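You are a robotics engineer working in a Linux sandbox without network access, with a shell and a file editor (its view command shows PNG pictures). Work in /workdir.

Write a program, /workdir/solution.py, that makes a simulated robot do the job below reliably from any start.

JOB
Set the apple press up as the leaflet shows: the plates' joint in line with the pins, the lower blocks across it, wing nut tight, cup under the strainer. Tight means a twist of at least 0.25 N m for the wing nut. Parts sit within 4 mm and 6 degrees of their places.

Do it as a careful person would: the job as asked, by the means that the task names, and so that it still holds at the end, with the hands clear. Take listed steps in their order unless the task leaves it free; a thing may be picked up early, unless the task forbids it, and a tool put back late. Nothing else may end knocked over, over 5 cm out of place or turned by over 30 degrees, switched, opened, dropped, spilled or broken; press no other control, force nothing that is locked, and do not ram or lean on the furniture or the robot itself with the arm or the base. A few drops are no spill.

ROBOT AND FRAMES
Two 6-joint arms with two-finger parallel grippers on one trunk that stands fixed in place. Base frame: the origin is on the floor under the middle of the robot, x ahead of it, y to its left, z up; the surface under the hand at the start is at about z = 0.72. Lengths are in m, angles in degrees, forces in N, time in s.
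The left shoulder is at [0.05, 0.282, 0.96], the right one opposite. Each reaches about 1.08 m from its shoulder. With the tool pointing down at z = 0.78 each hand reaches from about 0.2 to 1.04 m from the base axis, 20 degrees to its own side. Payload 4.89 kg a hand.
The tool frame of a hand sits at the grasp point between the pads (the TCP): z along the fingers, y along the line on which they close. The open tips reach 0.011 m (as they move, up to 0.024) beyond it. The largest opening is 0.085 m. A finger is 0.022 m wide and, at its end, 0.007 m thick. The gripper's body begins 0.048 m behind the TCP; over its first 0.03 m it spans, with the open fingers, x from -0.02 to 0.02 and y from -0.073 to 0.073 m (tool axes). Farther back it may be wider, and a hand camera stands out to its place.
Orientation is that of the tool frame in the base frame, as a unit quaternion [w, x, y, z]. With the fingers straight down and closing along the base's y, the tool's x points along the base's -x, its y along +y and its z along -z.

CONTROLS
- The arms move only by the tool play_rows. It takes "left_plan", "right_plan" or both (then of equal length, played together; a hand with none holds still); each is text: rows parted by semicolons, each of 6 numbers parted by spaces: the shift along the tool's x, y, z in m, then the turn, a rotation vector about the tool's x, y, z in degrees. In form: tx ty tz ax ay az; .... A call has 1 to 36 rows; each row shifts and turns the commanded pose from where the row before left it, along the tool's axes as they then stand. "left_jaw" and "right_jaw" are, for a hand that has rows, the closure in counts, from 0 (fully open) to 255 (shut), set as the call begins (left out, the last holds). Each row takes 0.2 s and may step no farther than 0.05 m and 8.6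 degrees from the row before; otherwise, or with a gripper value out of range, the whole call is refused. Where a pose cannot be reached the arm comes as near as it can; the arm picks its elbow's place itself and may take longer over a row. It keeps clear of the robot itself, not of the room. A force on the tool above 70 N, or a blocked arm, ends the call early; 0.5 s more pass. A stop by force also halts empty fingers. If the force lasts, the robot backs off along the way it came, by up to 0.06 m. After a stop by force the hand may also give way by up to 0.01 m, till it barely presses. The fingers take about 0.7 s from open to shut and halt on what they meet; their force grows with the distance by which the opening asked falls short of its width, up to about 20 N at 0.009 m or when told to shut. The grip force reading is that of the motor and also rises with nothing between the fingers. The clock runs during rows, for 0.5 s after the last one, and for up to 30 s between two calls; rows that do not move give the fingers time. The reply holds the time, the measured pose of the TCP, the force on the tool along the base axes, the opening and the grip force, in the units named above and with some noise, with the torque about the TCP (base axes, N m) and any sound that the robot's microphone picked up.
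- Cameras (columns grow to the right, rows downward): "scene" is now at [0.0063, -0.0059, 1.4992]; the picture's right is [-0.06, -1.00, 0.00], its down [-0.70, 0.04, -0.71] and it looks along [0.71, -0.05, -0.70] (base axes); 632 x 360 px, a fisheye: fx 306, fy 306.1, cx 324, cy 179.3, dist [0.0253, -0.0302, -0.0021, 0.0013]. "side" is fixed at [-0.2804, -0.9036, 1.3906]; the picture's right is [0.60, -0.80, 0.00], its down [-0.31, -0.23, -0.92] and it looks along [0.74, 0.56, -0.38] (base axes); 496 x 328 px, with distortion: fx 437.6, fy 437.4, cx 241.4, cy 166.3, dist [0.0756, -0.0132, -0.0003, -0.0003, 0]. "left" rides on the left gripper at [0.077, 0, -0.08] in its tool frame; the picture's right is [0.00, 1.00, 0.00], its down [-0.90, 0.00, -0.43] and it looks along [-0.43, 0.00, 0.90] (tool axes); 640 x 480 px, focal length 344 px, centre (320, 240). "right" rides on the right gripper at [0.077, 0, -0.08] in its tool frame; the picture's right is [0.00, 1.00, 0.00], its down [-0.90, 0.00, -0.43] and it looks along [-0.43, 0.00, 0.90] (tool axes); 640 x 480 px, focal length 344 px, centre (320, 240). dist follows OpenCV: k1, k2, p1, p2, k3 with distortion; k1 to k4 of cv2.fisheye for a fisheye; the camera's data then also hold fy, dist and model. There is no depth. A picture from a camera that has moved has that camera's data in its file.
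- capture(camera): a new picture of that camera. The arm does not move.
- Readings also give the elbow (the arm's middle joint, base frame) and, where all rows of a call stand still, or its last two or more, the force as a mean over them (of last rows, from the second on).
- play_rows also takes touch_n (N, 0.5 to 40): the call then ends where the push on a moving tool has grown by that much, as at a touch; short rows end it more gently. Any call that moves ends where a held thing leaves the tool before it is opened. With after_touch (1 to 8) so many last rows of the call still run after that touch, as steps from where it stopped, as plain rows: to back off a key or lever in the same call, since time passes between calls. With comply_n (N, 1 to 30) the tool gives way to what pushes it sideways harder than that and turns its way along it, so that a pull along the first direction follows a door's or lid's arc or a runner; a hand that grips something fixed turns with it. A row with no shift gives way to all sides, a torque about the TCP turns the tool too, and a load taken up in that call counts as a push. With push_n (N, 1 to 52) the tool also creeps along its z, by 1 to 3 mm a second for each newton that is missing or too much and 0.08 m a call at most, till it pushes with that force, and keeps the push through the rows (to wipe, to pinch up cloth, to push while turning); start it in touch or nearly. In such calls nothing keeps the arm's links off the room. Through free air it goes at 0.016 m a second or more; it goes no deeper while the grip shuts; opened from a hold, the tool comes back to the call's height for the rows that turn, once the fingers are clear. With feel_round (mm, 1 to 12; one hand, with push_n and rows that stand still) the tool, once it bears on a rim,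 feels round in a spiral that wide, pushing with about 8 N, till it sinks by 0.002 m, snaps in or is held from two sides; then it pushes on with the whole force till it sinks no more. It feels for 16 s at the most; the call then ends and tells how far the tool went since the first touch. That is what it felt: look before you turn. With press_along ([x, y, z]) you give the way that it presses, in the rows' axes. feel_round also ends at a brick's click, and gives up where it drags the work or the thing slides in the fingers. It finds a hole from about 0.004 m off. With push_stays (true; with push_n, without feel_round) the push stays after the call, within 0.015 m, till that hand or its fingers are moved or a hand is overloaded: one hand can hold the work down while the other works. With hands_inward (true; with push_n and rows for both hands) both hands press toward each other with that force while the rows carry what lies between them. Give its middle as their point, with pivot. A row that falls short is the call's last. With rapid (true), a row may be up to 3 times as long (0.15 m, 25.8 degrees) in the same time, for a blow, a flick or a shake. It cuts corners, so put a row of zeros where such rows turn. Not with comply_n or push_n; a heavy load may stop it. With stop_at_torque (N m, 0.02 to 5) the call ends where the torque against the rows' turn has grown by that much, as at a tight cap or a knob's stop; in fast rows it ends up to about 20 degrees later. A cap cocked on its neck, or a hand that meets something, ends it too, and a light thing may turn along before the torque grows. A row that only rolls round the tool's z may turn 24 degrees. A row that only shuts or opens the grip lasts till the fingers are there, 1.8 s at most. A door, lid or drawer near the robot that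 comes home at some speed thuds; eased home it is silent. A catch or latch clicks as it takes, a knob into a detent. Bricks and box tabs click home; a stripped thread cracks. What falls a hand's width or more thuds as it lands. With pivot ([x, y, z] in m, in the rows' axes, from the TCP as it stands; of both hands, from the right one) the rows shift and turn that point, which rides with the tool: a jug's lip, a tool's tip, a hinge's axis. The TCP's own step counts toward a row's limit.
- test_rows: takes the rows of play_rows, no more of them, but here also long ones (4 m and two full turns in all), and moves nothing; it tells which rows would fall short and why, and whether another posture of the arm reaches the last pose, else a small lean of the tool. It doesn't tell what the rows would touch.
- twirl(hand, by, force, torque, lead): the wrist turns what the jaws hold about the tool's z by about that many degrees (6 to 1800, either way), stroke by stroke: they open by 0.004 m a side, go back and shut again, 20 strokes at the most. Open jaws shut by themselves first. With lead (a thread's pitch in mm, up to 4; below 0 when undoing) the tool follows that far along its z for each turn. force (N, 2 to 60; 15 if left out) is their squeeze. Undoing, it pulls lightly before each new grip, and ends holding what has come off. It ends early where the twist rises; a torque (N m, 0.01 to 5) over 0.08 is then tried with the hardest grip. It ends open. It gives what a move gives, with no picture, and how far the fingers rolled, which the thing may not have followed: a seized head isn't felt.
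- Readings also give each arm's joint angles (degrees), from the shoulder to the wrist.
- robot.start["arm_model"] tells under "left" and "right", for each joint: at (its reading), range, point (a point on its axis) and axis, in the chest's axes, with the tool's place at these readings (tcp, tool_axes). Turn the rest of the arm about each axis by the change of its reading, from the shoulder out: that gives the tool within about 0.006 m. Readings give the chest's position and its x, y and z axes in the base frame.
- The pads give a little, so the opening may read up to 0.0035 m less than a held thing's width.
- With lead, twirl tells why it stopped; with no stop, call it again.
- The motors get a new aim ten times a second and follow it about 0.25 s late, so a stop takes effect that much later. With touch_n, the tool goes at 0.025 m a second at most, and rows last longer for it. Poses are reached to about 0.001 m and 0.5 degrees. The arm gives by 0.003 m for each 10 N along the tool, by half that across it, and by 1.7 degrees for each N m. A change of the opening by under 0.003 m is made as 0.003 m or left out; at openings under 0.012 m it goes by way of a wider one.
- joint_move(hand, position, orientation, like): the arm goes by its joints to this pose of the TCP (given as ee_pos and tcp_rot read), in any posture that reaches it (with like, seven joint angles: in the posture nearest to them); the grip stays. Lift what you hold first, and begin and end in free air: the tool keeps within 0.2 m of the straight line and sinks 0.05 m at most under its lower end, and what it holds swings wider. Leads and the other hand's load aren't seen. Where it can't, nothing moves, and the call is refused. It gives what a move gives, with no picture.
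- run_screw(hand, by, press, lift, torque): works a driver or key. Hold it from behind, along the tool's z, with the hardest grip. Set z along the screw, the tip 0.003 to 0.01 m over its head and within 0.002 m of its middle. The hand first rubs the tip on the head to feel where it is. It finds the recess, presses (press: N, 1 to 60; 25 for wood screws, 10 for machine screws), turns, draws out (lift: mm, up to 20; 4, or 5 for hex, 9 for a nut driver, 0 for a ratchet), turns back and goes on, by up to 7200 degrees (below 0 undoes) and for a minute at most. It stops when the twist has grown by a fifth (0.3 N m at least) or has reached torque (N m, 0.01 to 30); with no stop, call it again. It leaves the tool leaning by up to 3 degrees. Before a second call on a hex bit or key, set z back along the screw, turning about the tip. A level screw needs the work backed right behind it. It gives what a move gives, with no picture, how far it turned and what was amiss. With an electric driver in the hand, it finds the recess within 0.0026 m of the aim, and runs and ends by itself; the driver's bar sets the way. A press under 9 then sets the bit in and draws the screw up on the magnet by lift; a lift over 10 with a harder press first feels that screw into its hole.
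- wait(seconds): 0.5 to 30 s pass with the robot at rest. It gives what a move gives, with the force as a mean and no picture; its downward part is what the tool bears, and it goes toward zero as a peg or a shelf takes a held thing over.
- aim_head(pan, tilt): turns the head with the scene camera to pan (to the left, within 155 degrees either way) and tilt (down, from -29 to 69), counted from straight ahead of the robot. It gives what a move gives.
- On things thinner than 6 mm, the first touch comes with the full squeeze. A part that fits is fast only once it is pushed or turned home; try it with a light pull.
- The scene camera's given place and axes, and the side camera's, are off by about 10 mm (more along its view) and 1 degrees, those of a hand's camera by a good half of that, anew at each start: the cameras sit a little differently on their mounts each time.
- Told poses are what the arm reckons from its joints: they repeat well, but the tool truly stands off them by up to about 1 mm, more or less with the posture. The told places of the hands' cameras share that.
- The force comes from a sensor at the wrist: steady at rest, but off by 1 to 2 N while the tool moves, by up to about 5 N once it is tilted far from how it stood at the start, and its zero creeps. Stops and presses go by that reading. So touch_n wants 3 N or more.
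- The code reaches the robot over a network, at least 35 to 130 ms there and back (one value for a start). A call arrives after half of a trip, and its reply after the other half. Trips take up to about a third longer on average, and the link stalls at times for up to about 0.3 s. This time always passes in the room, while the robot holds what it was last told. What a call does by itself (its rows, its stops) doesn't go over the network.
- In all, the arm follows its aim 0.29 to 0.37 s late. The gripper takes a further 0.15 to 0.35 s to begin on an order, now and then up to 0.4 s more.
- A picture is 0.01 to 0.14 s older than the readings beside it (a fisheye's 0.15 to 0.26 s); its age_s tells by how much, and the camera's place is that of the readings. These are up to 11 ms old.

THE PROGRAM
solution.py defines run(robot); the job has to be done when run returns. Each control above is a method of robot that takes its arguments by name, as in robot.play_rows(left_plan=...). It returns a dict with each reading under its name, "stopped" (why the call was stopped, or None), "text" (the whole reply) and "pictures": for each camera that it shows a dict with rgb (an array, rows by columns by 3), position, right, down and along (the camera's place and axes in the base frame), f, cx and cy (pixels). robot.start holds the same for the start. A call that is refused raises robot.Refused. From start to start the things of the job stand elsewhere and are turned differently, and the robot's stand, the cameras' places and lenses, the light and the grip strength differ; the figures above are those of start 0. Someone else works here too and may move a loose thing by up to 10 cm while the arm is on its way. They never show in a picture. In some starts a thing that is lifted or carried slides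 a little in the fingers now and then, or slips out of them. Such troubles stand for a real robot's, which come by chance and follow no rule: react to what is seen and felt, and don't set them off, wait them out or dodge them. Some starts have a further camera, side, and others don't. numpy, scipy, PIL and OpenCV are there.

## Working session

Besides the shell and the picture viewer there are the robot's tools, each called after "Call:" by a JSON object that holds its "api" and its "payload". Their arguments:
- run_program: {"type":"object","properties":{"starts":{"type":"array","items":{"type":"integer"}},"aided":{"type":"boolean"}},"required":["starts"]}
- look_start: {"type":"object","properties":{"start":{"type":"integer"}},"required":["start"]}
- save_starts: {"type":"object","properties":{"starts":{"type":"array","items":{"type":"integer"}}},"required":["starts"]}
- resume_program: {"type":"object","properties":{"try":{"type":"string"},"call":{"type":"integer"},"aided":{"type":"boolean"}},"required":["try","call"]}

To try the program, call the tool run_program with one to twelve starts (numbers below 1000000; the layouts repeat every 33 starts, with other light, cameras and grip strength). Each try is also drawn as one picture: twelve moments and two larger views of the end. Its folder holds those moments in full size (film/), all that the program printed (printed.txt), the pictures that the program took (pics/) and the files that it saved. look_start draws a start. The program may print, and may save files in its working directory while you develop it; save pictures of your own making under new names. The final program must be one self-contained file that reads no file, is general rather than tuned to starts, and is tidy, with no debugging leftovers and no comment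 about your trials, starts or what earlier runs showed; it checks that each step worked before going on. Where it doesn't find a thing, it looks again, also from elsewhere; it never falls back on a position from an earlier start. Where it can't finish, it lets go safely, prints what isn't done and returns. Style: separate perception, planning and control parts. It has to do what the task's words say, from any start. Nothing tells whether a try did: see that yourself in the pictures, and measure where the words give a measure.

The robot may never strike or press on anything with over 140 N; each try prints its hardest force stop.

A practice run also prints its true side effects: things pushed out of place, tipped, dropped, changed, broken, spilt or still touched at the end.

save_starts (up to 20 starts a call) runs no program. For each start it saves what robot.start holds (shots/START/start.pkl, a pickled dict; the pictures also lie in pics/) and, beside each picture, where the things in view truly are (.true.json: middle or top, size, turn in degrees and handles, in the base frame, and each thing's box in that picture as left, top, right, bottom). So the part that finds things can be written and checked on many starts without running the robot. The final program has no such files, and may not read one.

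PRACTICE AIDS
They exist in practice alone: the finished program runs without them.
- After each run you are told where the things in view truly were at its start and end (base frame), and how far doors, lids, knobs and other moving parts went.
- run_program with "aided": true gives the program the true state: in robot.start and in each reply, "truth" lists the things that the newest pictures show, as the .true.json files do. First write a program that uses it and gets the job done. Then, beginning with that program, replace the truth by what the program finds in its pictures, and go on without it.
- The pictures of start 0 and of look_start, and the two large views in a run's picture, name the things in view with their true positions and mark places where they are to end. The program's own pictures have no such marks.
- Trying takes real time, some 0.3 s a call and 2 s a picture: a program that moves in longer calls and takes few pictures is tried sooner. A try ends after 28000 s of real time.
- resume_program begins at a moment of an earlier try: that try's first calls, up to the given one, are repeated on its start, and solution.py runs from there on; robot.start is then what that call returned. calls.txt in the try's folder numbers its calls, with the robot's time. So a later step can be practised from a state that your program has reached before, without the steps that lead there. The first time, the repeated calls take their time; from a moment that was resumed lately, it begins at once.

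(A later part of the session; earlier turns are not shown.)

```bash
cd /workdir; cat src/g_plans.py
```

```text
# =============================================================================
# Planning: seats, holds, carries and views
# =============================================================================

WIDTHS = {"pin": 0.015, "plate": 0.014, "block": 0.022, "disc": 0.038, "washer": 0.034, "nut": 0.032,
          "strainer": 0.043, "cup": 0.055}
GRIP_HEIGHTS = {  # how far down the fingers come beside a part; the usual height first
    "pin": (0.054, 0.0575), "plate": (0.016, 0.020), "block": (0.008, 0.012), "disc": (0.0078, 0.0105),
    "washer": (0.0018,), "nut": (0.005, 0.0125), "strainer": (0.0138,), "cup": (0.016, 0.025)}
OPENING, RELEASE = 0.013, 0.007  # how much wider than a thing the jaws are to take it, and to let it go
HOVER, LIFT, RETREAT = 0.07, 0.04, 0.055
THREAD_START, THREAD_STROKE, NUT_HOME, CRANK_RADIUS = 0.2425, 70, 0.230, 0.033


@dataclass(eq=False)
class Seat:
    """Where a part is to go. Each way is a list of offsets that lead to it, all in the press's frame."""
    name: str
    kind: str
    at: np.ndarray
    ways: list
    period: float = 0  # the turn after which the part sits just as well; 0 for any
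    slack: float = 0  # the part is let go so far above the seat
    stroke: float = 0  # the part is then turned so far clockwise
    covered: bool = False  # the hand has to leave the way it came


def from_outside(angle, out, rise):
    return [[(*(out * heading(angle)), rise + 0.012), (0, 0, rise)]]


def from_sides(angle, aside, out, rise):
    """Ways that ask for less reach than the one from outside."""
    return [[(*(out * heading(angle) + aside * heading(angle + side)), rise + 0.012), (*(out * heading(angle)), rise), (0, 0, rise)]
            for side in (90, -90)]


def over_screw(z):
    return [[(0, 0, SCREW_TOP + 0.018 - z), (0, 0, SCREW_TOP + 0.004 - z)]]


def on_table(kind, at):
    return Seat("a free spot", kind, at, [[(0, 0, HOVER), (0, 0, 0.012)]], 360 if kind in PERIODS else 0)


STEPS = [  # in the leaflet's order
    [Seat(f"the pin {side} the spout", "pin", upright(x, 0, 0.105), [[(0, 0, 0.076), (0, 0, 0.056)]], slack=0.004)
     for side, x in (("by", LUG_OFFSET), ("opposite", -LUG_OFFSET))],
    [Seat(f"the {side} half plate", "plate", upright(0, 0, 0.145, yaw),
          from_outside(yaw + 90, 0.035, 0.03) + from_sides(yaw + 90, 0.1, 0.011, 0.031), 360)
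     for side, yaw in (("rear", 0), ("front", 180))],
    [Seat(f"the {side} lower block", "block", upright(*(0.033 * heading(a)), 0.159, 90), from_outside(a, 0.025, 0.024), 180)
     for side, a in (("right", 0), ("left", 180))],
    [Seat(f"the {side} upper block", "block", upright(*(0.033 * heading(a)), 0.181, 0),
          from_outside(a, 0.025, 0.012) + from_sides(a, 0.08, 0, 0.008), 180)
     for side, a in (("rear", 90), ("front", 270))],
    [Seat("the pressure disc", "disc", upright(z=0.203), over_screw(0.203))],
    [Seat("the washer", "washer", upright(z=0.221), over_screw(0.221))],
    [Seat("the wing nut", "nut", upright(z=THREAD_START), over_screw(THREAD_START), stroke=THREAD_STROKE)],
    [Seat("the strainer", "strainer", upright(RING_OFFSET, 0, 0.0685), from_outside(0, 0.025, 0.034))],
    [Seat("the cup", "cup", upright(RING_OFFSET, 0, 0.010),
          [[(*(0.085 * heading(a)), 0.03), (*(0.07 * heading(a)), 0.004), (0, 0, 0.004)] for a in (-75, -50, -25, 0, 25, 50)],
          covered=True)],
]


@dataclass
class Hold:
    tool: np.ndarray  # in the part's frame
    contact: np.ndarray
    cost: float
    gap: float  # the opening with which the hand comes down


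@cache
def holds_of(kind, cramped=False):
    """The ways to hold a kind of part, but for those that follow from its symmetry.

    The set for cramped places is finer, leans farther, and comes down with a narrower opening.
    """
    gap = WIDTHS[kind] + (RELEASE if cramped else OPENING)

    def hold(x, y, lowest, yaw, pitch, lead=0.007, cost=0.0):
        ahead = np.array([x, y]) + lead * np.clip(pitch / 25, -1, 1) * heading(yaw)
        tip = (*ahead, lowest + 0.011 * abs(np.sin(np.radians(pitch))))
        return Hold(tip_pose(tip, yaw, pitch, WIDTHS[kind]), np.array([x, y, lowest + 0.005]),
                    cost + (pitch / (32 if pitch > 0 or cramped else 22)) ** 2, gap)

    pitches = range(-60, 61, 6) if cramped else (-25, -12, 0, 10, 20, 30, 40, 48)
    heights = GRIP_HEIGHTS[kind] if cramped or kind in ("pin", "cup") else GRIP_HEIGHTS[kind][:1]
    yaws = (0, 5, 10) if cramped else (0,)
    if kind == "pin":
        standing = [hold(0, 0, z, yaw, pitch, 0.005, 85 * (z - heights[0])) for z in heights for yaw in yaws for pitch in pitches]
        return standing + [Hold(tip_pose((x, 0, z), 0, pitch, WIDTHS[kind]), np.array([0, 0, 0.058]), (pitch / 32) ** 2, gap)
                           for x, z, pitch in ((-0.002, 0.052, 42), (-0.001, 0.0525, 52), (0.0005, 0.054, 62))]
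    if kind == "plate":
        return [hold(0, KNOB_OFFSET, z, yaw + step, pitch, 0.005)
                for z in heights for yaw in yaws for step in range(0, 360, 15) for pitch in (*pitches, 55)]
    if kind == "block":
        return [hold(x, 0, z, 0, pitch, 0, 0.4 * (x / 0.03) ** 2) for z in heights for x in np.arange(-0.033, 0.034, 0.0055)
                for pitch in (*pitches, 55) if abs(x - 0.008 * np.tan(np.radians(pitch))) < 0.0345]
    if kind == "cup":
        return [hold(0, 0, z, yaw, pitch, 0.009, -0.5 * (pitch / 32) ** 2)
                for z in heights for yaw in yaws for pitch in (*pitches, 56) if cramped or pitch >= 0]
    if kind == "nut" and cramped:
        yaws = (-15, 0, 15)
    return [hold(0, 0, z, yaw, pitch) for z in heights for yaw in yaws for pitch in pitches]


def tools_of(holds):
    return np.array([hold.tool for hold in holds])


def variants(at, period):
    """The poses that are as good as one, for a thing that is the same after a turn about its own axis."""
    return np.array([at @ upright(yaw=yaw) for yaw in np.arange(0, 360, period or 15)])


def variant_like(at, other, period):
    """The variant of a pose that is most like another pose."""
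    yaw = yaw_of(inverse(at) @ other)
    return at @ upright(yaw=yaw - wrapped(yaw, period) if period else yaw)


def stations(seat, press, goal, way):
    """The poses that a part takes along a way to its goal, in the base frame."""
    return [shifted(goal, *(press[:3, :3] @ offset)) for offset in [*way, (0, 0, seat.slack)]]


@dataclass
class Carry:
    """How an arm takes a part to a seat. source and goal are poses of the part."""
    arm: object
    part: Part
    hold: Hold
    source: np.ndarray
    seat: Seat
    goal: np.ndarray
    way: list
    cost: float


class Planner:
    """Chooses among arms, holds and ways by what the scene leaves free."""

    def __init__(self, scene, arms):
        self.scene, self.arms = scene, arms
        self.homes = {arm: home_pose(arm.kinematics, scene.press) for arm in arms}
        self.robot = {arm: [TRUNK, *(parked_body(other.kinematics, self.homes[other]) for other in arms if other is not arm)]
                      for arm in arms}

    def obstacles(self, arm, but=None):
        return Obstacles(self.scene.press, self.scene.bodies(but) + self.robot[arm])

    def headroom(self, but=None):
        """How high over the table a hand travels, since the loose things may have been moved."""
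        floor = self.scene.press[2, 3]
        tops = [carry(part.at, corners_of(SHAPES[part.kind]))[:, 2].max() - floor
                for part in self.scene.loose() if part is not but]
        return min(max([0.035, *tops]), 0.07) + 0.012

    def travel(self, arm, start, end, gap, part=None, held=None):
        cloud = gripper_cloud(gap)
        if part is None:
            return plan_travel(arm.kinematics, self.obstacles(arm), start, end, np.vstack([cloud, gripper_cloud(arm.gap)]), 0.075)
        cloud = np.vstack([cloud, load_cloud(SHAPES[part.kind], held)])
        return plan_travel(arm.kinematics, self.obstacles(arm, part), start, end, cloud, self.headroom(part), stay_low=True)

    @staticmethod
    def costs(arm, tools, gap, obstacles):
        """The cost of each of many sequences of tool poses: strain and lack of room. Without obstacles, strain alone."""
        flat = tools.reshape(-1, 4, 4)
        strain, roll, balls = arm.kinematics.solve(flat)
        costs = strain.reshape(tools.shape[:-2]).max(-1)
        costs[np.ptp(roll.reshape(tools.shape[:-2]), axis=-1) > 150] = np.inf
        if obstacles is not None:
            count, cloud = tools.shape[-3], gripper_cloud(gap)
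            reached = np.flatnonzero(np.isfinite(costs))
            for some in np.array_split(reached, len(reached) // 60 + 1) if len(reached) else []:
                rows = (some[:, None] * count + np.arange(count)).ravel()
                clouds = np.concatenate([spread_out(flat[rows], cloud), balls[rows]], axis=1)
                room = obstacles.clearance(clouds).reshape(-1, count).min(1)
                costs.flat[some] += np.where(room > 0, 1.5 * (1 - room / obstacles.FAR) ** 2, np.inf)
        return costs

    def pick_costs(self, arm, sources, holds, obstacles):
        """Costs by source and hold."""
        grasps = sources[:, None] @ tools_of(holds)
        tools = np.array([pose((0, 0, z)) for z in (0, 0.025, HOVER)]) @ grasps[:, :, None]
        steep = np.where(grasps[..., 2, 2] < -0.45, 0, np.inf)
        return self.costs(arm, tools, holds[0].gap, obstacles) + steep + [hold.cost for hold in holds]

    def cramped_holds(self, part):
        """The best of the finer holds by which either arm can take a part."""
        holds, sources, chosen = holds_of(part.kind, cramped=True), variants(part.at, PERIODS.get(part.kind, 0)), set()
        for arm in self.arms:
            costs = self.pick_costs(arm, sources, holds, self.obstacles(arm, part)).min(0)
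            chosen.update(k for k in np.argsort(costs)[:30] if np.isfinite(costs[k]))
        return [holds[k] for k in sorted(chosen)]

    def place_options(self, arm, seat, tools, obstacles):
        """For each of some tool poses in the part's frame, the least cost at a seat; with its goal and way."""
        options = [(goal, way) for goal in variants(self.scene.press @ seat.at, seat.period) for way in seat.ways]
        costs = []
        for goal, way in options:
            route = stations(seat, self.scene.press, goal, way)
            route += [blend(*route[:2], 0.5), *(goal @ upright(yaw=-share * seat.stroke) for share in (0.5, 1) if seat.stroke)]
            paths = np.array(route) @ tools[:, None]
            if seat.covered:
                outward = unit(self.scene.press[:2, :2] @ way[0][:2])
                extra = np.where(unit(paths[:, 0, :2, 0]) @ outward < 0.97, np.inf, 0)
            else:
                last = goal @ upright(yaw=-seat.stroke) @ tools
                paths = np.concatenate([paths, (last @ pose((0, 0, -RETREAT)))[:, None]], axis=1)
                extra = 0.2 * (len(way) - 2)
            costs.append(self.costs(arm, paths, WIDTHS[seat.kind] + RELEASE, obstacles) + extra)
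        costs = np.array(costs)
        return [(costs[best, k], *options[best]) for k, best in enumerate(costs.argmin(0))]

    def direct(self, parts, seats, holds):
        """The carries that take one of some parts of a kind straight to one of some seats, the best first."""
        tools, found = tools_of(holds), []
        for arm in self.arms:
            obstacles = self.obstacles(arm, parts[0] if len(parts) == 1 else None)
            places = [self.place_options(arm, seat, tools, obstacles) for seat in seats]
            for part in parts:
                sources = variants(part.at, PERIODS.get(part.kind, 0))
                picks = self.pick_costs(arm, sources, holds, self.obstacles(arm, part))
                picks += 0.1 * np.linalg.norm((sources[:, None] @ tools)[..., :3, :3] - arm.aim[:3, :3], axis=(2, 3))
                for seat, options in zip(seats, places):
                    for k, (cost, goal, way) in enumerate(options):
                        cost += picks[:, k].min() + 0.3 * apart(arm.aim, part.at)
                        if np.isfinite(cost):
                            found.append(Carry(arm, part, holds[k], sources[picks[:, k].argmin()], seat, goal, way, cost))
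        return sorted(found, key=lambda option: option.cost)

    def passable(self, option):
        """Whether there is a path to the part, and with it to the start of its way."""
        arm, part, hold = option.arm, option.part, option.hold
        grasp = option.source @ hold.tool
        entry = stations(option.seat, self.scene.press, option.goal, option.way)[0] @ hold.tool
        return (self.travel(arm, shifted(grasp, z=LIFT), entry, WIDTHS[part.kind], part, inverse(hold.tool)) is not None
                and self.travel(arm, arm.aim, shifted(grasp, z=HOVER), hold.gap) is not None)

    def free_spots(self, near, but=None):
        """Places on the table with room all round, in the press's frame; those that suit some points best first."""
        press = self.scene.press
        spots = lattice(np.arange(-0.44, 0.5, 0.03), np.arange(-0.27, 0.2, 0.03), [0.008])
        points = carry(press, spots)
        room = np.min([distance_to(body, points) for body in self.scene.bodies(but)], axis=0)
        room = np.minimum(room, np.linalg.norm(spots[:, :2], axis=1) - 0.12)
        costs = sum(np.abs(np.linalg.norm(points[:, :2] - base[:2], axis=1) - 0.66) for base in near)
        costs = costs + 0.3 * np.linalg.norm(spots[:, :2], axis=1) + 3 * np.maximum(0.11 - room, 0)
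        chosen = []
        for k in np.argsort(costs):
            if room[k] > 0.075 and all(length(spots[k] - other) > 0.07 for other in chosen):
                chosen.append(spots[k])
        return [upright(x, y) for x, y, _ in chosen[:5]]

    def staged(self, part, seats, holds):
        """The carries that take a part to a free spot from which it can go on to a seat, the best first."""
        kind, found = part.kind, []
        usual, period = holds_of(kind), PERIODS.get(kind, 0)
        sources = variants(part.at, period)
        picks = {arm: self.pick_costs(arm, sources, holds, self.obstacles(arm, part)) for arm in self.arms}
        places = {arm: np.min([[cost for cost, _, _ in self.place_options(arm, seat, tools_of(usual), self.obstacles(arm, part))]
                               for seat in seats], axis=0) for arm in self.arms}
        for first, second in itertools.product(self.arms, repeat=2):
            if np.isinf(picks[first].min()) or np.isinf(places[second].min()):
                continue
            for spot in self.free_spots([first.kinematics.base, second.kinematics.base], part):
                goals = variants(self.scene.press @ spot, 0)
                there = self.costs(first, (goals[:, None] @ tools_of(holds))[:, :, None], 0, None) + picks[first].min(0)
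                onward = (self.pick_costs(second, goals, usual, None) + places[second]).min(1)
                onward = np.tile(onward.reshape(-1, period // 15 or 1).min(0), 360 // (period or 15))
                total = there + onward[:, None] + 0.5 * length(spot[:2, 3])
                for turned, k in zip(*np.unravel_index(np.argsort(total, axis=None)[:6], total.shape)):
                    seat = on_table(kind, inverse(self.scene.press) @ goals[turned])
                    cost, goal, way = self.place_options(first, seat, holds[k].tool[None], self.obstacles(first, part))[0]
                    source = sources[picks[first][:, k].argmin()]
                    if np.isfinite(total[turned, k] + cost):
                        found.append(Carry(first, part, holds[k], source, seat, goal, way, total[turned, k] + cost + 2.0))
        return sorted(found, key=lambda option: option.cost)

    def best_carry(self, parts, seats, holds):
        best = next(filter(self.passable, self.direct(parts, seats, holds)[:25]), None)
        if (best is None or best.cost > 4.0) and parts[0].kind != "pin":
            options = [option for part in parts for option in self.staged(part, seats, holds)
                       if best is None or option.cost < best.cost]
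            return next(filter(self.passable, sorted(options, key=lambda option: option.cost)[:25]), best)
        return best

    def next_carry(self, parts, seats):
        """The best way to bring one of some parts to one of some seats, or nearer to it; None if there is none."""
        best = self.best_carry(parts, seats, holds_of(parts[0].kind))
        for part in parts:
            if best is None and (holds := self.cramped_holds(part)):
                best = self.best_carry([part], seats, holds)
        return best

    def reseat(self, plan, held, seats):
        """A carry for a part as it now lies in the hand: the same one if it still works, else the best to some seats."""
        same = replace(plan.seat, at=inverse(self.scene.press) @ plan.goal, ways=[plan.way], period=360)
        tool, obstacles = inverse(held)[None], self.obstacles(plan.arm)
        if plan.seat in seats and np.isfinite(self.place_options(plan.arm, same, tool, obstacles)[0][0]):
            return plan
        options = [(*self.place_options(plan.arm, seat, tool, obstacles)[0], seat) for seat in seats]
        cost, goal, way, seat = min(options, key=lambda option: option[0])
        return replace(plan, seat=seat, goal=goal, way=way) if np.isfinite(cost) else None

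    def crank(self, arm, nut):
        """The yaw and pitch with which shut fingers can best go round the screw; None if they cannot."""
        centre, out = self.scene.press[:2, 3], bearing(self.scene.press[:2, 3] - arm.kinematics.base[:2])
        options = lattice(out + np.array([-30, 0, 30]), (0, 10, 18, 26))
        tips = [(*(centre + CRANK_RADIUS * heading(a)), self.scene.press[2, 3] + z)
                for a in range(0, 360, 60) for z in (NUT_HOME + 0.018, THREAD_START + 0.042)]
        tools = np.array([[tip_pose(tip, yaw, pitch, 0) for tip in tips] for yaw, pitch in options])
        costs = self.costs(arm, tools, 0, self.obstacles(arm, nut)) + (options[:, 1] / 25) ** 2
        return options[costs.argmin()] if np.isfinite(costs.min()) else None


class Lookout:
    """Chooses the poses from which an arm's camera looks over the table."""

    def __init__(self, arm, planner):
        base, press = arm.kinematics.base, planner.scene.press
        places = carry(press, lattice(np.arange(-0.5, 0.6, 0.07), np.arange(-0.42, 0.3, 0.07), (0.32, 0.39)))
        places = places[np.abs(np.linalg.norm(places[:, :2] - base[:2], axis=1) - 0.66) < 0.3]
        tools = np.array([tool_pose(place, bearing(place - base) + yaw, pitch)
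                          for place in places for yaw in (-90, -45, 0, 45, 90) for pitch in (-20, 0, 18)])
        costs = Planner.costs(arm, tools[:, None], 0.085, None)
        tools = tools[costs < 1.5]
        clouds = np.concatenate([spread_out(tools, gripper_cloud(0.085)[::7]), arm.kinematics.solve(tools)[2]], axis=1)
        self.tools = tools[Obstacles(press, planner.robot[arm]).clearance(clouds) >= Obstacles.FAR]
        self.cameras = self.tools @ CAMERA_IN_TOOL
        self.used = []

    def quality(self, cameras, points, hiding=None):
        """How well each camera shows each point, from 0 to 1."""
        offsets = points - cameras[:, None, :3, 3]
        x, y, z = np.einsum("nji,npj->inp", cameras[:, :3, :3], offsets)
        framed = (np.abs(x) < 0.82 * z) & (np.abs(y) < 0.6 * z) & ((y < 0.12 * z) | (np.abs(x) < 0.24 * z))
        reach = np.linalg.norm(offsets, axis=2)
        quality = framed * np.clip((-offsets[..., 2] / reach - 0.5) / 0.28, 0, 1) * np.clip((0.85 - reach) / 0.3, 0, 1)
        for row, camera, rays, ends in zip(quality, cameras, offsets, reach) if hiding else []:
            row *= cast(camera[:3, 3], unit(rays), hiding)[0] > ends
        return quality

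    def best(self, points, wanted, hiding):
        """The gain, the tool pose and the qualities of the view that adds most to what is wanted of some points."""
        novelty = np.ones(len(self.tools))
        for tool in self.used:
            difference = (np.linalg.norm(self.tools[:, :3, 3] - tool[:3, 3], axis=1) / 0.25
                          + np.linalg.norm(self.tools[:, :3, :3] - tool[:3, :3], axis=(1, 2)) / 2)
            novelty = np.minimum(novelty, np.clip(difference, 0, 1))
        some = np.flatnonzero(wanted > 0.05)
        some = some[::len(some) // 150 + 1]

        def gains(indices, hiding):
            quality = self.quality(self.cameras[indices], points[some], hiding)
            return np.minimum(quality, wanted[some]).sum(1) * novelty[indices] / max(len(some), 1)

        indices = np.argsort(-gains(np.arange(len(self.tools)), None))[:400:2]
        exact = gains(indices, hiding)
        best = indices[exact.argmax()]
        return exact.max(), self.tools[best], self.quality(self.cameras[best:best + 1], points, hiding)[0]
```

```bash
cd /workdir; cat src/i_scout.py src/j_job.py recorder.py
```

```text
# =============================================================================
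# Control: moving about and looking
# =============================================================================

HEAD_POSES = [(0, 45), (35, 45), (-35, 45), (0, 30), (70, 45), (-70, 45)]
PRESS_MARKS = np.array([(0, 0, 0.25), (LUG_OFFSET + 0.008, 0, 0.16), (-LUG_OFFSET - 0.008, 0, 0.16), (RING_OFFSET, 0, 0.085),
                        (0, 0.07, 0.17), (0, -0.07, 0.17), (0.19, 0.1, 0.015), (0.19, -0.1, 0.015), (-0.1, -0.1, 0.015)])


class Scout:
    """Moves the arms about the scene, one at a time, and keeps the scene up to date through their cameras."""

    def __init__(self, link):
        self.link, self.arms = link, link.arms
        self.scene = Scene(self.spot_press())
        self.planner = Planner(self.scene, self.arms)
        self.lookouts = {arm: Lookout(arm, self.planner) for arm in self.arms}

    def spot_press(self):
        score, press = find_press([View(self.link.reading["pictures"]["scene"], self.link.head)])
        for pan, tilt in HEAD_POSES:
            if score > PRESS_SCORE:
                break
            self.link.call("aim_head", pan=pan, tilt=tilt)
            self.link.rest()
            score, press = find_press([self.link.overview()])
        if score <= PRESS_SCORE:
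            raise Mishap("the press was not found")
        return press

    def go(self, arm, target, gap=WIDEST):
        """Brings an empty hand to a pose, after sending the other one home."""
        for other in self.arms:
            if other is not arm:
                self.park(other)
        self.travel(arm, target, gap)

    def park(self, arm):
        if length(arm.aim[:3, 3] - self.planner.homes[arm][:3, 3]) > 0.01:
            self.travel(arm, self.planner.homes[arm], WIDEST)

    def travel(self, arm, target, gap):
        path = self.planner.travel(arm, arm.aim, target, gap)
        if path is None:
            above = at_height(arm.aim, max(arm.aim[2, 3], TABLE_HEIGHT + 0.33))
            legs = [self.planner.travel(arm, above, self.planner.homes[arm], gap), self.planner.travel(arm, self.planner.homes[arm], target, gap)]
            if any(leg is None for leg in legs):
                raise Mishap(f"the {arm.hand} arm has no way there")
            arm.feel([above], 8, 0.01)
            path = legs[0] + legs[1]
        arm.move(path, gap)

    def survey(self, arm, points, wanted, limit):
        """Takes views until some points have been shown as well as wanted. Lessens wanted by what was seen."""
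        views, enough = [], 0.04 * wanted.sum()
        while len(views) < limit and wanted.sum() > enough:
            gain, tool, quality = self.lookouts[arm].best(points, wanted, self.scene.fixtures())
            if gain < 0.06:
                break
            self.lookouts[arm].used.append(tool)
            self.go(arm, tool)
            views.append(arm.look())
            wanted -= np.minimum(quality, wanted)
        return views

    def nearest(self, points):
        """For each point, the index of the arm that is nearer to it."""
        return np.argmin([np.linalg.norm(points - arm.kinematics.base, axis=-1) for arm in self.arms], axis=0)

    def table_points(self, spacing):
        press = self.scene.press
        points = carry(press, lattice(*(np.arange(low + 0.04, high, spacing) for low, high in zip(WORK_LOW, WORK_HIGH)), [0.015]))
        return points[np.min([distance_to(body, points) for body in self.scene.fixtures()], axis=0) > 0.02]

    def take_stock(self):
        """Looks over the table with both hands, calibrates their cameras, and finds the press and the parts."""
        scene = self.scene
        for arm in self.arms:
            self.park(arm)
        overview = self.link.overview()
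        score, leaflet = find_leaflet([overview], scene.press)
        scene.leaflet = leaflet if score > LEAFLET_SCORE else None
        points, views, measured = self.table_points(0.04), [], False
        for index in np.argsort([apart(self.planner.homes[arm], scene.press) for arm in self.arms])[::-1]:
            arm = self.arms[index]
            own = self.survey(arm, points, 1.4 * (self.nearest(points) == index), 6)
            own += self.survey(arm, carry(scene.press, PRESS_MARKS), np.full(len(PRESS_MARKS), 9.0), 3)
            press = self.calibrate(arm, own)
            if measured:
                arm.lens.drift = scene.press @ inverse(press)
                arm.aim = arm.lens.drift @ arm.aim
            else:
                scene.press, measured = press, True
            views += own
        scene.leaflet = max((score, leaflet), find_leaflet(views, scene.press), key=lambda found: found[0])[1]
        scene.detect(views, Area(scene.press, WORK_LOW, WORK_HIGH, 0.002))

    def calibrate(self, arm, views):
        """Calibrates an arm's camera from some of its views. Returns the pose of the press as that arm reckons it."""
        arm.lens.white = np.median([table_colour(view.rgb) for view in views], axis=0)
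        calibrate_by_pads(views[0])
        _, press = find_press(views, self.scene.press)
        showing = views_of(views, (FRAME, press), [], 6)
        press, fit = calibrate_by_press(showing, press)
        print(arm.hand, len(views), len(showing), fit.support, fit.values.round(2))
        return press

    def recheck(self, arm, part):
        """Looks at a part and its neighbours from where the hand is. Returns whether all are where they were."""
        views, before = [arm.look()], {other: other.at for other in self.scene.loose()}
        doubted = self.scene.in_view(views, part.at[:3, 3], 0.14)
        self.scene.detect(views, Area.around(at_height(upright(*part.at[:3, 3]), self.scene.press[2, 3]), 0.2, 0.002), doubted)
        for other in doubted:
            if other.at is not None:
                print("   moved", other.kind, ((other.at - before[other])[:3, 3] * 1e3).round(1)) if other is part or apart(other.at, before[other]) > 0.003 else None
        return all(other.at is not None and apart(other.at, before[other]) < 0.006 for other in doubted)

    def search(self, part):
        """Looks for a missing part: round where it was last, and then ever farther away."""
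        for reach in (0.13, 0.3, 2.0):
            points = self.table_points(0.04)
            centre = self.scene.press[:3, 3] if part.last is None else part.last
            points = points[np.linalg.norm(points[:, :2] - centre[:2], axis=1) < reach + 0.08 * (part.last is None)]
            if part.at is not None:
                return
            wanted, views = np.full(len(points), 1.5), []
            for index in np.argsort([length(arm.kinematics.base - centre) for arm in self.arms]):
                views += self.survey(self.arms[index], points, wanted, 2 if reach < 0.2 else 5) if wanted.sum() > 0.3 * len(points) else []
            if views:
                area = Area.around(upright(*centre[:2], self.scene.press[2, 3]), reach + 0.1, 0.002) if reach < 1 else Area(self.scene.press, WORK_LOW, WORK_HIGH, 0.002)
                self.scene.detect(views, area, self.scene.in_view(views, centre, min(reach, 0.2)))
# =============================================================================
# The job
# =============================================================================

TIGHT = 0.45  # N m, well over what counts as tight


class Fitter:
    """Takes the parts to their seats."""

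    def __init__(self, scout):
        self.scout, self.scene, self.planner = scout, scout.scene, scout.planner

    def open_seats(self, seats):
        return [seat for seat in seats if all(part.seat is not seat for part in self.scene.parts)]

    def fill(self, seats):
        """Does one step of the leaflet."""
        for _ in range(4 + 4 * len(seats)):
            if not self.open_seats(seats):
                return
            try:
                self.advance(self.open_seats(seats))
            except Mishap as mishap:
                print(f"Trying again: {mishap}.")
        if self.open_seats(seats):
            raise Mishap(f"{self.open_seats(seats)[0].name} could not be put in place")

    def advance(self, seats):
        """Brings one part to one of some seats, or to a spot from which it can go there."""
        kind = seats[0].kind
        for part in self.scene.missing():
            self.scout.search(part)
        if not self.scene.loose(kind):
            raise Mishap(f"no {kind} was found")
        plan = self.planner.next_carry(self.scene.loose(kind), seats)
        if plan is None:
            raise Mishap(f"there is no way to take a {kind} to its place")
        print("plan", plan.arm.hand, plan.seat.name, round(plan.cost, 2), "lean", round(180 - lean_of(plan.hold.tool)))
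        arm, part = plan.arm, plan.part
        held = self.take(plan)
        try:
            self.bring(plan, held, seats)
        finally:
            if part.at is None:
                part.lose(arm.tool[:3, 3])
            self.withdraw(arm)

    def withdraw(self, arm):
        if arm.holding:
            arm.set_gap(arm.gap + RELEASE)
        low = self.scene.press[2, 3] + 0.12 - arm.aim[2, 3]
        if low > 0:
            arm.feel([shifted(arm.aim, z=low)], 8, 0.01)

    def take(self, plan):
        """Grips a part and lifts it. Returns its pose in the tool's frame."""
        arm, part, width = plan.arm, plan.part, WIDTHS[plan.part.kind]
        self.scout.go(arm, shifted(plan.source @ plan.hold.tool, z=HOVER), plan.hold.gap)
        if not self.scout.recheck(arm, part):
            raise Mishap(f"something near the {part.kind} has been moved")
        grasp = variant_like(part.at, plan.source, PERIODS.get(part.kind, 0)) @ plan.hold.tool
        arm.move([shifted(grasp, z=0.045)])
        arm.correct(shifted(grasp, z=0.04))
        arm.feel([grasp])
        off = (inverse(arm.tool) @ grasp)[:3, 3]
        if length(off) > 0.0025 or not arm.grip(width):
            print("off", off, arm.gap)
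            arm.set_gap(plan.hold.gap)
            arm.move([shifted(arm.aim, z=HOVER)], step=0.02)
            part.lose()
            raise Mishap(f"the {part.kind} was not in the fingers")
        part.lose()
        return pose(off * (1, 0, 1)) @ inverse(plan.hold.tool)

    def travel(self, plan, held):
        """Takes a held part to the start of its way."""
        arm = plan.arm
        entry = stations(plan.seat, self.scene.press, plan.goal, plan.way)[0] @ inverse(held)
        path = self.planner.travel(arm, arm.aim, entry, arm.gap, plan.part, held)
        if path is None:
            raise Mishap(f"there is no way on with the {plan.part.kind}")
        arm.move(path)

    def bring(self, plan, held, seats):
        arm, part = plan.arm, plan.part
        arm.move([shifted(arm.aim, z=LIFT)], step=0.015)
        self.travel(plan, held)
        for _ in range(4):
            held = sight_held(arm.look(), part.kind, held, plan.hold.contact, self.scene.bodies())
            revised = self.planner.reseat(plan, held, seats if plan.seat in seats else [plan.seat])
            if revised is None:
                break
            if revised is not plan:
                plan = revised
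                self.travel(plan, held)
            elif self.lower(plan, held):
                return self.leave(plan, held, seats)
        raise Mishap(f"{plan.seat.name} does not go in")

    def lower(self, plan, held):
        """Feels a held part along its way onto its seat. Returns whether it got there; if not, it backs out."""
        arm = plan.arm
        *way, end = [at @ inverse(held) for at in stations(plan.seat, self.scene.press, plan.goal, plan.way)]
        arm.move(way[:1])
        arm.correct(way[0])
        if not arm.feel(way[1:]):
            arm.correct(way[-1])
            touched = arm.feel([end if plan.seat.slack else shifted(end, z=-0.004)])
            print("   seat", touched, ((arm.tool - end)[:3, 3] * 1e3).round(1))
            if abs(arm.tool[2, 3] - end[2, 3]) < 0.0025 or not touched:
                return not plan.seat.stroke or self.engage(plan, held)
            way.append(end)
        arm.move(way[-2::-1], step=0.01)
        return False

    def engage(self, plan, held):
        """Starts the held nut on its thread. Returns whether it withstands a light pull."""
        arm = plan.arm
        start = shifted(plan.goal, z=arm.tool[2, 3] - (plan.goal @ inverse(held))[2, 3] - 0.001)
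        arm.play([start @ upright(yaw=-angle) @ inverse(held) for angle in np.linspace(0, THREAD_STROKE, 11)])
        turned, height = arm.aim, arm.tool[2, 3]
        arm.play([shifted(turned, z=0.003)] * 4)
        rise = arm.tool[2, 3] - height
        print("   rise", round(rise * 1e3, 1))
        if rise < 0.0012:
            arm.play([shifted(turned, z=0.001)] * 2)
            return True
        arm.move([shifted(turned, z=0.02)], step=0.01)
        return False

    def leave(self, plan, held, seats):
        """Lets go of a part, draws back, and looks whether it sits as it should."""
        arm, part, seat = plan.arm, plan.part, plan.seat
        expected = plan.goal @ upright(yaw=-seat.stroke)
        arm.set_gap(arm.gap + RELEASE)
        back = [at @ inverse(held) for at in stations(seat, self.scene.press, plan.goal, plan.way)[-2::-1]]
        arm.move(back if seat.covered else [arm.aim @ pose((0, 0, -RETREAT))], step=0.015)
        context = self.scene.bodies()
        seen = sight([arm.look()], part.kind, expected, context, (3, 3, 0.5, 0.3, 0.3, 4), [8, 4, 2.5])
        off = inverse(expected) @ seen.at
        print("   sits", round(seen.support, 2), round(seen.colour, 2), (off[:3, 3] * 1e3).round(1), turn_of(off).round(1))
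        part.at, part.seat = expected, seat if seat in seats else None

    def tighten(self):
        """Cranks the nut down by its wings with shut fingers, until it is tight."""
        nut, = (part for part in self.scene.parts if part.kind == "nut")
        arms = sorted(self.scout.arms, key=lambda arm: apart(arm.aim, nut.at))
        arm, grip = next(((arm, grip) for arm in arms if (grip := self.planner.crank(arm, nut)) is not None), (None, None))
        if arm is None:
            raise Mishap("no arm can go round the nut")
        centre, floor = self.scene.press[:2, 3], self.scene.press[2, 3]
        first = grip[0] + 180 + wrapped(yaw_of(nut.at) + 90 - grip[0], 180)

        def finger(turned, rise=0.0):
            foot = max(nut.at[2, 3] - 0.001 - turned / 360 * THREAD_PITCH, floor + NUT_HOME)
            return tip_pose((*(centre + CRANK_RADIUS * heading(first - turned)), foot + 0.020 + rise), *grip, 0)

        self.scout.go(arm, finger(0, 0.045), 0.0)
        arm.set_gap(0.0)
        if arm.feel([finger(0)]):
            raise Mishap("the fingers met the nut from above")
        turned = 0
        while not arm.play([finger(turned + angle) for angle in range(20, 361, 20)], touch_n=7):
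            turned += 360
            if turned > 8 * 360:
                raise Mishap("the nut turns without end")
        turned += (first - bearing(carry(arm.tool, (0, 0, tip_reach(0)))[:2] - centre)) % 360
        arm.play([finger(turned - 10)] * 5)
        slack, twist = arm.twist(centre), 0.0
        for _ in range(30):
            turned += 5
            arm.play([finger(turned)] * 4)
            twist = arm.twist(centre) - slack
            if twist > TIGHT:
                break
        print("twist", round(twist, 2), "turned", round(turned))
        arm.move([finger(turned - 25)], step=0.005)
        arm.move([finger(turned - 25, 0.06)], step=0.015)


def run(robot):
    scout = Scout(Link(robot))
    scout.take_stock()
    fitter = Fitter(scout)
    for seats in STEPS:
        fitter.fill(seats)
        if seats[0].stroke:
            fitter.tighten()
    for arm in scout.arms:
        scout.park(arm)
# ---- development recorder ----
import pickle as _pickle, time as _time, traceback as _tb, builtins as _bi
class _Recorder:
    def __init__(s, robot):
        s.robot, s.start, s.Refused, s.log, s.truth = robot, robot.start, robot.Refused, [], None
        s.keep('start', {}, robot.start)
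    def keep(s, name, args, reply):
        r = dict(reply)
        r['pictures'] = {c: {**p, 'rgb': cv2.imencode('.png', p['rgb'], [cv2.IMWRITE_PNG_COMPRESSION, 1])[1]} for c, p in (reply.get('pictures') or {}).items()}
        s.log.append((name, args, r))
    def __getattr__(s, name):
        def call(**args):
            if len(s.log) > _LIMIT: raise RuntimeError('dev abort')
            try:
                reply = getattr(s.robot, name)(**args)
            except s.Refused as e:
                s.log.append((name, args, {'refused': str(e)})); raise
            s.keep(name, args, reply)
            return reply
        return call
_run, _LIMIT, _AGAIN = run, 900, 7
def run(robot):
    rec = _Recorder(robot); t0 = _time.time(); again = []; events = []; out = open('debug.txt', 'w'); G = globals(); state = {}
    def say(*a):
        _bi.print(f'[{len(rec.log)-1}]', *a, file=out, flush=True)
        if str(a[0])[:1].isupper(): _bi.print(f'[{len(rec.log)-1}]', *a)
        if str(a[0]).startswith('Trying'):
            again.append(1)
            if len(again) >= _AGAIN: raise RuntimeError('dev abort')
    G['print'] = say
    def parts(scene): return [(p.kind, p.at, p.last, p.seat and p.seat.name) for p in scene.parts]
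    def wrap(owner, name, note):
        old = owner[name] if isinstance(owner, dict) else getattr(owner, name)
        def new(*a, **k):
            e = dict(what=name, call=len(rec.log) - 1, parts=parts(state['scene']) if 'scene' in state else None, **note(*a, **k)); events.append(e)
            r = old(*a, **k)
            e['end'], e['after'] = len(rec.log) - 1, parts(state['scene']) if 'scene' in state else None
            if isinstance(r, (np.ndarray, bool)): e['result'] = r
            return r
        owner.__setitem__(name, new) if isinstance(owner, dict) else setattr(owner, name, new)
    look = Arm.look
    def indexed(self):
        view = look(self); view.index = len(rec.log) - 1; return view
    Arm.look = indexed
    wrap(Scout, 'take_stock', lambda self: state.update(scene=self.scene, arms=self.arms) or {})
    wrap(G, 'sight_held', lambda view, kind, held, contact, *a: dict(index=view.index, kind=kind, held=held, contact=contact))
    wrap(Fitter, 'take', lambda self, plan: dict(kind=plan.part.kind, hand=plan.arm.hand, source=plan.source, tool=plan.hold.tool, seat=plan.seat.name))
    wrap(Fitter, 'leave', lambda self, plan, held, *a: dict(kind=plan.part.kind, goal=plan.goal, held=held, stroke=plan.seat.stroke, seat=plan.seat.name))
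    wrap(Scene, 'detect', lambda self, views, area, doubted=(), **k: dict(views=[v.index for v in views], area=(area.frame, area.size, area.cell), doubted=[self.parts.index(p) for p in doubted]))
    try:
        _run(rec)
    except Exception as e:
        _bi.print(_tb.format_exc(), file=out); _bi.print('CRASH', repr(e))
    finally:
        _pickle.dump(rec.log, open('log.pkl', 'wb'))
        if 'scene' in state:
            _pickle.dump(dict(events=events, press=state['scene'].press, leaflet=state['scene'].leaflet,
                              lenses={a.hand: (a.lens.mount, a.lens.drift, a.lens.white) for a in state['arms']}), open('events.pkl', 'wb'))
        say('wall', round(_time.time() - t0), 'cpu', round(_time.process_time())); out.close()
```

```bash
cd /workdir; cat dev.py; cat tmp/s2.py; cat tmp/e2.py; ls runs | tail -40
```

```text
import numpy; numpy.set_printoptions(suppress=True,linewidth=200)
import glob,pickle,sys,json,time
exec(''.join(open(f).read() for f in sorted(glob.glob('/workdir/src/*.py'))))
def loadv(run,n,hand,mount=np.eye(4),white=None,gap=.0852):
    d=pickle.load(open(f'/workdir/runs/{run}/{n}.pkl','rb'))
    return View(d['pic'],Lens(mount,white),d.get('gap',gap))
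def overlay(view,traces,sc=2,crop=None,g=.7):
    im=(255*(view.rgb/255.)**g).astype(np.uint8)[:,:,::-1]
    im=cv2.resize(im,None,fx=sc,fy=sc,interpolation=cv2.INTER_CUBIC)
    P=[]
    for t in traces:
        if t.view is not view or not len(t.points): continue
        _,w=t.matches(np.zeros(len(t.points)),1.2)
        for p,ww,o in zip(t.pixels,w,t.outline):
            q=((p+.5)*sc-.5).round().astype(int); P.append(q)
            cv2.circle(im,tuple(map(int,q)),1,(0,255,0) if ww>.4 else ((255,0,255) if o else (255,255,0)),-1)
    if crop is not None and P:
        c=(np.min(P,0)+np.max(P,0))//2 if len(crop)==2 else np.array(crop[2:])*sc
        x=int(np.clip(c[0]-crop[0]//2,0,im.shape[1]-crop[0])); y=int(np.clip(c[1]-crop[1]//2,0,im.shape[0]-crop[1]))
        im=im[y:y+crop[1],x:x+crop[0]]
    return im[::-1,::-1]
def grid(ims,cols,out,sc=1):
    ims=list(ims)
    while len(ims)%cols: ims.append(ims[0]*0)
    g=np.vstack([np.hstack(ims[i:i+cols]) for i in range(0,len(ims),cols)])
    if sc!=1:g=cv2.resize(g,None,fx=sc,fy=sc,interpolation=cv2.INTER_CUBIC if sc>1 else cv2.INTER_AREA)
    cv2.imwrite(out,g)
def edge_report(views,stage,x,context=(),span=5,bi=None):
    """per-edge offsets (mm) that would suit the pictures: (level, z)"""
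    rows={}
    for v in views:
        cam,bodies=stage(x,v); im=v.image
        others=[b for b in v.fingers() if not any(b[0] is s for s,_ in bodies)]
        for k,b in enumerate(bodies):
            if bi is not None and k not in bi: continue
            t=Trace(v,im,cam,b,[*bodies,*context,*others],span)
            if not len(t.points): continue
            M=inverse(cam)@b[1]
            for (si,ej) in set(map(tuple,t.source)):
                m=(t.source==(si,ej)).all(1); sol=b[0][si]; P=t.points
                if isinstance(sol,Round):
                    d1=np.c_[unit(P[:,:2]-sol.at),np.zeros(len(P))]; d2=np.tile([0,0,1.],(len(P),1)); 
                    lab=f'r={length(P[m][0,:2]-sol.at)*1e3:.1f} z={P[m][0,2]*1e3:.1f}' if ej<len(sol.rims) else 'flank'
                    key=(si,lab)
                else:
                    e=sol.rims[ej]; tg=e[1][0]
                    d1=np.tile([tg[1],-tg[0],0] if abs(tg[2])<.5 else [1,0,0.],(len(P),1)); d2=np.tile([0,0,1.] if abs(tg[2])<.5 else [0,1.,0],(len(P),1))
                    key=(si,f'{(e[0].mean(0)*1e3).round(1)}'+(' vert' if abs(tg[2])>.5 else ''))
                J=np.array([((v.pixels(carry(M,P+1e-3*d))-t.pixels)*t.normals).sum(1) for d in (d1,d2)]).T
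                rows.setdefault(key,[]).append((J[m],t.steps[m],t.strengths[m]))
    for key in sorted(rows):
        J,S,W=(np.vstack(c) for c in zip(*rows[key])); d=np.zeros(2)
        if len(J)<12: continue
        for w in np.geomspace(span/2,.7,12):
            L=W*np.exp(-.5*((S-(J@d)[:,None])/w)**2); b=L.argmax(1); i=np.arange(len(J)); wt=L[i,b]
            H=(J.T*wt)@J+np.eye(2)*.5; d=np.linalg.solve(H,(J.T*wt)@S[i,b])
        print(int(key[0]),key[1],'n',len(J),'d',d.round(2),'sd',np.sqrt(np.diag(np.linalg.inv(H))).round(2),'sup',wt.mean().round(2))
KIND={'basket pin':'pin','half plate':'plate','oak block':'block','iron pressure disc':'disc','brass washer':'washer','little strainer':'strainer','green enamel cup':'cup','wing nut':'nut','pin holder':'holder','leaflet':'leaflet'}
def true_pose(t):
    k=KIND[t['name']]; T=upright(*t['centre'][:2],t['foot_top_z'][0],t['yaw'])
    return k,(T@upright(0,-.0325) if k=='plate' else T)
def truth_of(s):
    T={}
    for f in glob.glob(f'/workdir/shots/{s}/pics/*.true.json'):
        for t in json.load(open(f))['things']: T[(t['name'],tuple(t['centre']))]=t
    return [true_pose(t) for t in T.values()]
def startv(s,h):
    d=pickle.load(open(f'/workdir/shots/{s}/start.pkl','rb')); return View(d['pictures'][h],Lens(),d.get(h+'_finger_gap'))
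class Diverged(BaseException): pass
def load_log(run):
    d=sorted(glob.glob(f'/workdir/runs/{run}*'))[0]
    return pickle.load(open(d+'/log.pkl','rb'))
def thaw(r):
    r=dict(r); r['pictures']={c:{**p,'rgb':cv2.imdecode(p['rgb'],1)} for c,p in r['pictures'].items()}; return r
class Replay:
    class Refused(Exception): pass
    def __init__(s,run,until=None):
        s.log=load_log(run); s.i=0; s.start=thaw(s.log[0][2]); s.until=until or len(s.log)
    def __getattr__(s,name):
        def call(**a):
            s.i+=1
            if s.i>=s.until: raise Diverged('end')
            n,args,r=s.log[s.i]
            if n!=name: raise Diverged(f'{s.i}: {name} instead of {n}')
            if 'refused' in r: raise s.Refused(r['refused'])
            return thaw(r)
        return call
def log_views(log,lenses=None):
    """(index, view, truth) of all hand pictures"""
    lenses=lenses or {h:Lens() for h in ('left','right','scene')}; last=log[0][2]; out=[]
    for i,(n,a,r) in enumerate(log):
        if n=='capture':
            h=a['camera']; v=View(thaw(r)['pictures'][h],lenses[h],last.get(h+'_finger_gap')); v.hand=h; v.index=i; v.truth=r.get('truth'); out.append(v)
        elif 'refused' not in r: last=r
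    return out,lenses
class Fake:
    """a robot without a world, to try plans"""
    class Refused(Exception): pass
    def __init__(s,st):
        s.start=pickle.load(open(f'/workdir/shots/{st}/start.pkl','rb')); s.r=dict(s.start); s.rows=0; s.calls=0
    def play_rows(s,**a):
        s.r=dict(s.r); s.calls+=1
        for h in ('left','right'):
            if h+'_plan' in a:
                T=pose(s.r[h+'_ee_pos'],Rotation.from_quat(np.roll(s.r[h+'_tcp_rot'],-1)).as_matrix())
                for row in a[h+'_plan'].split(';'):
                    v=np.array(row.split(),float); assert length(v[:3])<=.05 and length(v[3:])<=8.6; T=T@pose(v[:3],v[3:]); s.rows+=1
                s.r[h+'_ee_pos']=T[:3,3]; s.r[h+'_tcp_rot']=np.roll(Rotation.from_matrix(T[:3,:3]).as_quat(),1)
                if h+'_jaw' in a: s.r[h+'_finger_gap']=.085-a[h+'_jaw']*.000333
        return s.r
    def wait(s,**a): return s.r
    def capture(s,camera): return s.start
def true_parts(views):
    """latest truth of each thing over views"""
    T={}
    for v in views:
        for t in v.truth or []:
            if t['name'] in KIND: T[(t['name'],tuple(np.round(t['centre'],3)))]=t
    return [true_pose(t) for t in T.values()]
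def err_of(kind,at,truth):
    c=[T for k,T in truth if k==kind]
    if not c: return None
    T=min(c,key=lambda T:length(T[:3,3]-at[:3,3]))
    return np.r_[(at[:3,3]-T[:3,3])*1e3,wrapped(yaw_of(at)-yaw_of(T),PERIODS[kind]) if kind in PERIODS else 0]
def stock_offline(run,until=None):
    """redo take_stock's perception on the logged views"""
    L=load_log(run)[:until]; V,lenses=log_views(L); 
    _,press=find_press([View(thaw(L[0][2])['pictures']['scene'],lenses['scene'])]); sc=Scene(press)
    hands=list(dict.fromkeys(v.hand for v in V if v.hand!='scene')); views=[]
    for i,h in enumerate(hands):
        own=[v for v in V if v.hand==h]
        class A: lens=lenses[h]; hand=h
        class S: scene=sc
        p=Scout.calibrate(S,A,own)
        if i: lenses[h].drift=sc.press@inverse(p); print('drift',((p[:3,3]-sc.press[:3,3])*1e3).round(2),round(yaw_of(lenses[h].drift),2))
        else: sc.press=p
        views+=own
    return sc,views,[v for v in V if v.hand=='scene'],true_parts(V)
def crop_at(view,point,traces=(),half=40,sc=4):
    p=view.pixels(carry(inverse(view.camera),point))
    return overlay(view,traces,sc,(2*half*sc,2*half*sc,int(p[0]),int(p[1])))
def show_fit(views,kind,at,context=(),half=40,sc=4):
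    out=[]
    for v in views:
        b=(SHAPES[kind],at); t=Trace(v,v.image,v.camera,b,[b,*context,*v.fingers()],2.5)
        out.append(crop_at(v,carry(at,middle_of(SHAPES[kind])),[t],half,sc))
    return out
def calibrated_views(run):
    L=load_log(run)
    import io,contextlib
    n=int([l for l in open(sorted(glob.glob(f'/workdir/runs/{run}*'))[0]+'/printed.txt') if l.split()[1:2] in(['left'],['right'])][1].split()[0][1:-1])+1
    with contextlib.redirect_stdout(io.StringIO()): sc,views,ov,truth=stock_offline(run,n)
    V,_=log_views(L,{**{v.hand:v.lens for v in views},'scene':ov[0].lens})
    return sc,{v.index:v for v in V},L
class Run:
    def __init__(s,run):
        s.dir=sorted(glob.glob(f'/workdir/runs/{run}*'))[0]; s.name=s.dir.split('/')[-1]; s.log=pickle.load(open(s.dir+'/log.pkl','rb'))
        d=pickle.load(open(s.dir+'/events.pkl','rb')); s.events,s.press,s.leaflet=d['events'],d['press'],d['leaflet']
        s.lenses={h:Lens(*v) for h,v in d['lenses'].items()}; s.lenses['scene']=Lens()
    def view(s,i):
        n,a,r=s.log[i]; h=a['camera']; last=next(x[2] for x in s.log[i::-1] if x[0]!='capture' and 'refused' not in x[2])
        v=View(thaw(r)['pictures'][h],s.lenses[h],last.get(h+'_finger_gap')); v.hand,v.index,v.truth=h,i,r.get('truth'); return v
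    def scene(s,parts):
        S=Scene(s.press); S.leaflet=s.leaflet; seats={x.name:x for st in STEPS for x in st}
        for p,(k,at,last,seat) in zip(S.parts,parts): p.at,p.last,p.seat=at,last,seats.get(seat)
        return S
    def of(s,what): return [e for e in s.events if e['what']==what]
NAME={v:k for k,v in KIND.items()}
def true_near(view,kind,point):
    c=[t for t in view.truth or [] if t['name']==NAME[kind]]
    return min(c,key=lambda t:length(np.array(t['centre'])-point)) if c else None
def planner_at(R,parts,call):
    class Rb: start=R.log[0][2]; Refused=Exception
    link=Link(Rb); link.reading=next(x[2] for x in R.log[call::-1] if x[0]!='capture' and 'refused' not in x[2])
    for a in link.arms: a.lens=R.lenses[a.hand]; a.aim=a.tool
    S=R.scene(parts); return S,Planner(S,link.arms),link.arms
def load_items(name='items'):
    items=pickle.load(open(f'/workdir/tmp/{name}.pkl','rb')); seats={x.name:x for st in STEPS for x in st}
    for it in items:
        v=it['view']=View(it['pic'],Lens(*it['lens']),it['gap']); v.truth,v.hand=it['truth'],it['hand']
        S=it['scene']=Scene(it['press']); S.leaflet=it['leaflet']
        for p,(k,at,last,seat) in zip(S.parts,it['parts']): p.at,p.last,p.seat=at,last,seats.get(seat)
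    return items
"""plans of a whole job on true layouts"""
import sys; sys.path.insert(0,'/workdir')
from dev import *
R=pickle.load(open('/workdir/tmp/rough.pkl','rb'))
def world(st):
    rob=Fake(st); link=Link(rob); Scout.spot_press=lambda self:R[st][0]
    sc=Scout(link); S=sc.scene; S.leaflet=R[st][1] if st not in(13,20) else None
    for k,T in truth_of(st):
        if k!='leaflet' and S.missing(k): S.missing(k)[0].at=T
    pins=S.loose('pin')
    if len(pins)==2 and S.missing('holder'): S.missing('holder')[0].at=upright(*(pins[0].at+pins[1].at)[:2,3]/2,.72,bearing((pins[0].at-pins[1].at)[:2,3]))
    for a in sc.arms: sc.park(a)
    return sc
if __name__=='__main__':
  for st in map(int,sys.argv[1:]):
    sc=world(st); S=sc.scene; f=Fitter(sc); out=[]; t=time.time()
    for seats in STEPS:
        for _ in range(5):
            op=f.open_seats(seats); k=seats[0].kind
            if not op: break
            if not S.loose(k): out.append(k+':none'); break
            p=sc.planner.next_carry(S.loose(k),op)
            if p is None: out.append(k.upper()+':NOWAY'); S.loose(k)[0].at,S.loose(k)[0].seat=S.press@op[0].at,op[0]; continue
            for a in sc.arms: a.aim=sc.planner.homes[a]
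            p.arm.aim=shifted(p.goal@p.hold.tool,z=.055) if not p.seat.covered else stations(p.seat,S.press,p.goal,p.way)[0]@p.hold.tool
            p.part.at=p.goal; p.part.seat=p.seat if p.seat in seats else None
            out.append(f"{k[:3]}{'' if p.seat in seats else '>>'}{p.arm.hand[0].upper()}{180-lean_of(p.hold.tool):.0f}:{p.cost:.1f}")
        if seats[0].stroke: out.append('crank'+str([None if (c:=sc.planner.crank(a,[q for q in S.parts if q.kind=='nut'][0])) is None else int(c[1]) for a in sc.arms]))
    print(st,f'{time.time()-t:.0f}s',*out,flush=True)
import sys; sys.path.insert(0,'/workdir')
from dev import *
import os
runs=[os.path.basename(d) for d in sorted(glob.glob('/workdir/runs/022_*'))]
items=[]
for run in runs:
    R=Run(run)
    for e in R.of('sight_held'):
        v=R.view(e['index']); items.append(dict(run=run,view=v,kind=e['kind'],held=e['held'],result=e['result'],contact=e['contact'],parts=e['parts'],press=R.press,leaflet=R.leaflet,index=e['index']))
    for e in R.of('leave'):
        if 'end' in e:
            items.append(dict(run=run,view=R.view(e['end']),kind=e['kind'],goal=e['goal']@upright(yaw=-e['stroke']),parts=e['parts'],press=R.press,leaflet=R.leaflet,index=e['end'],seat=e['seat']))
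for it in items:
    v=it.pop('view'); it['pic']=dict(rgb=v.rgb,position=v.given[:3,3],right=v.given[:3,0],down=v.given[:3,1],along=v.given[:3,2],f=v.focal,cx=v.middle[0]+.5,cy=v.middle[1]+.5)
    it['lens']=(v.lens.mount,v.lens.drift,v.lens.white); it['gap']=v.gap; it['truth']=v.truth; it['hand']=v.hand
pickle.dump(items,open('/workdir/tmp/items.pkl','wb')); print(len(items))
002_start1
004_start1
005_start1
006_start1
007_start1
008_start1
009_start1
010_start1
011_start1
012_start1
013_start1
014_start1
015_start1
016_start1
017_start1
018_start1
019_start0
019_start22
019_start26
020_start0
020_start1
021_start1
021_start2
021_start5
021_start7
022_start0
022_start11
022_start12
022_start18
022_start2
022_start20
022_start22
022_start24
022_start27
022_start28
022_start29
022_start9
```

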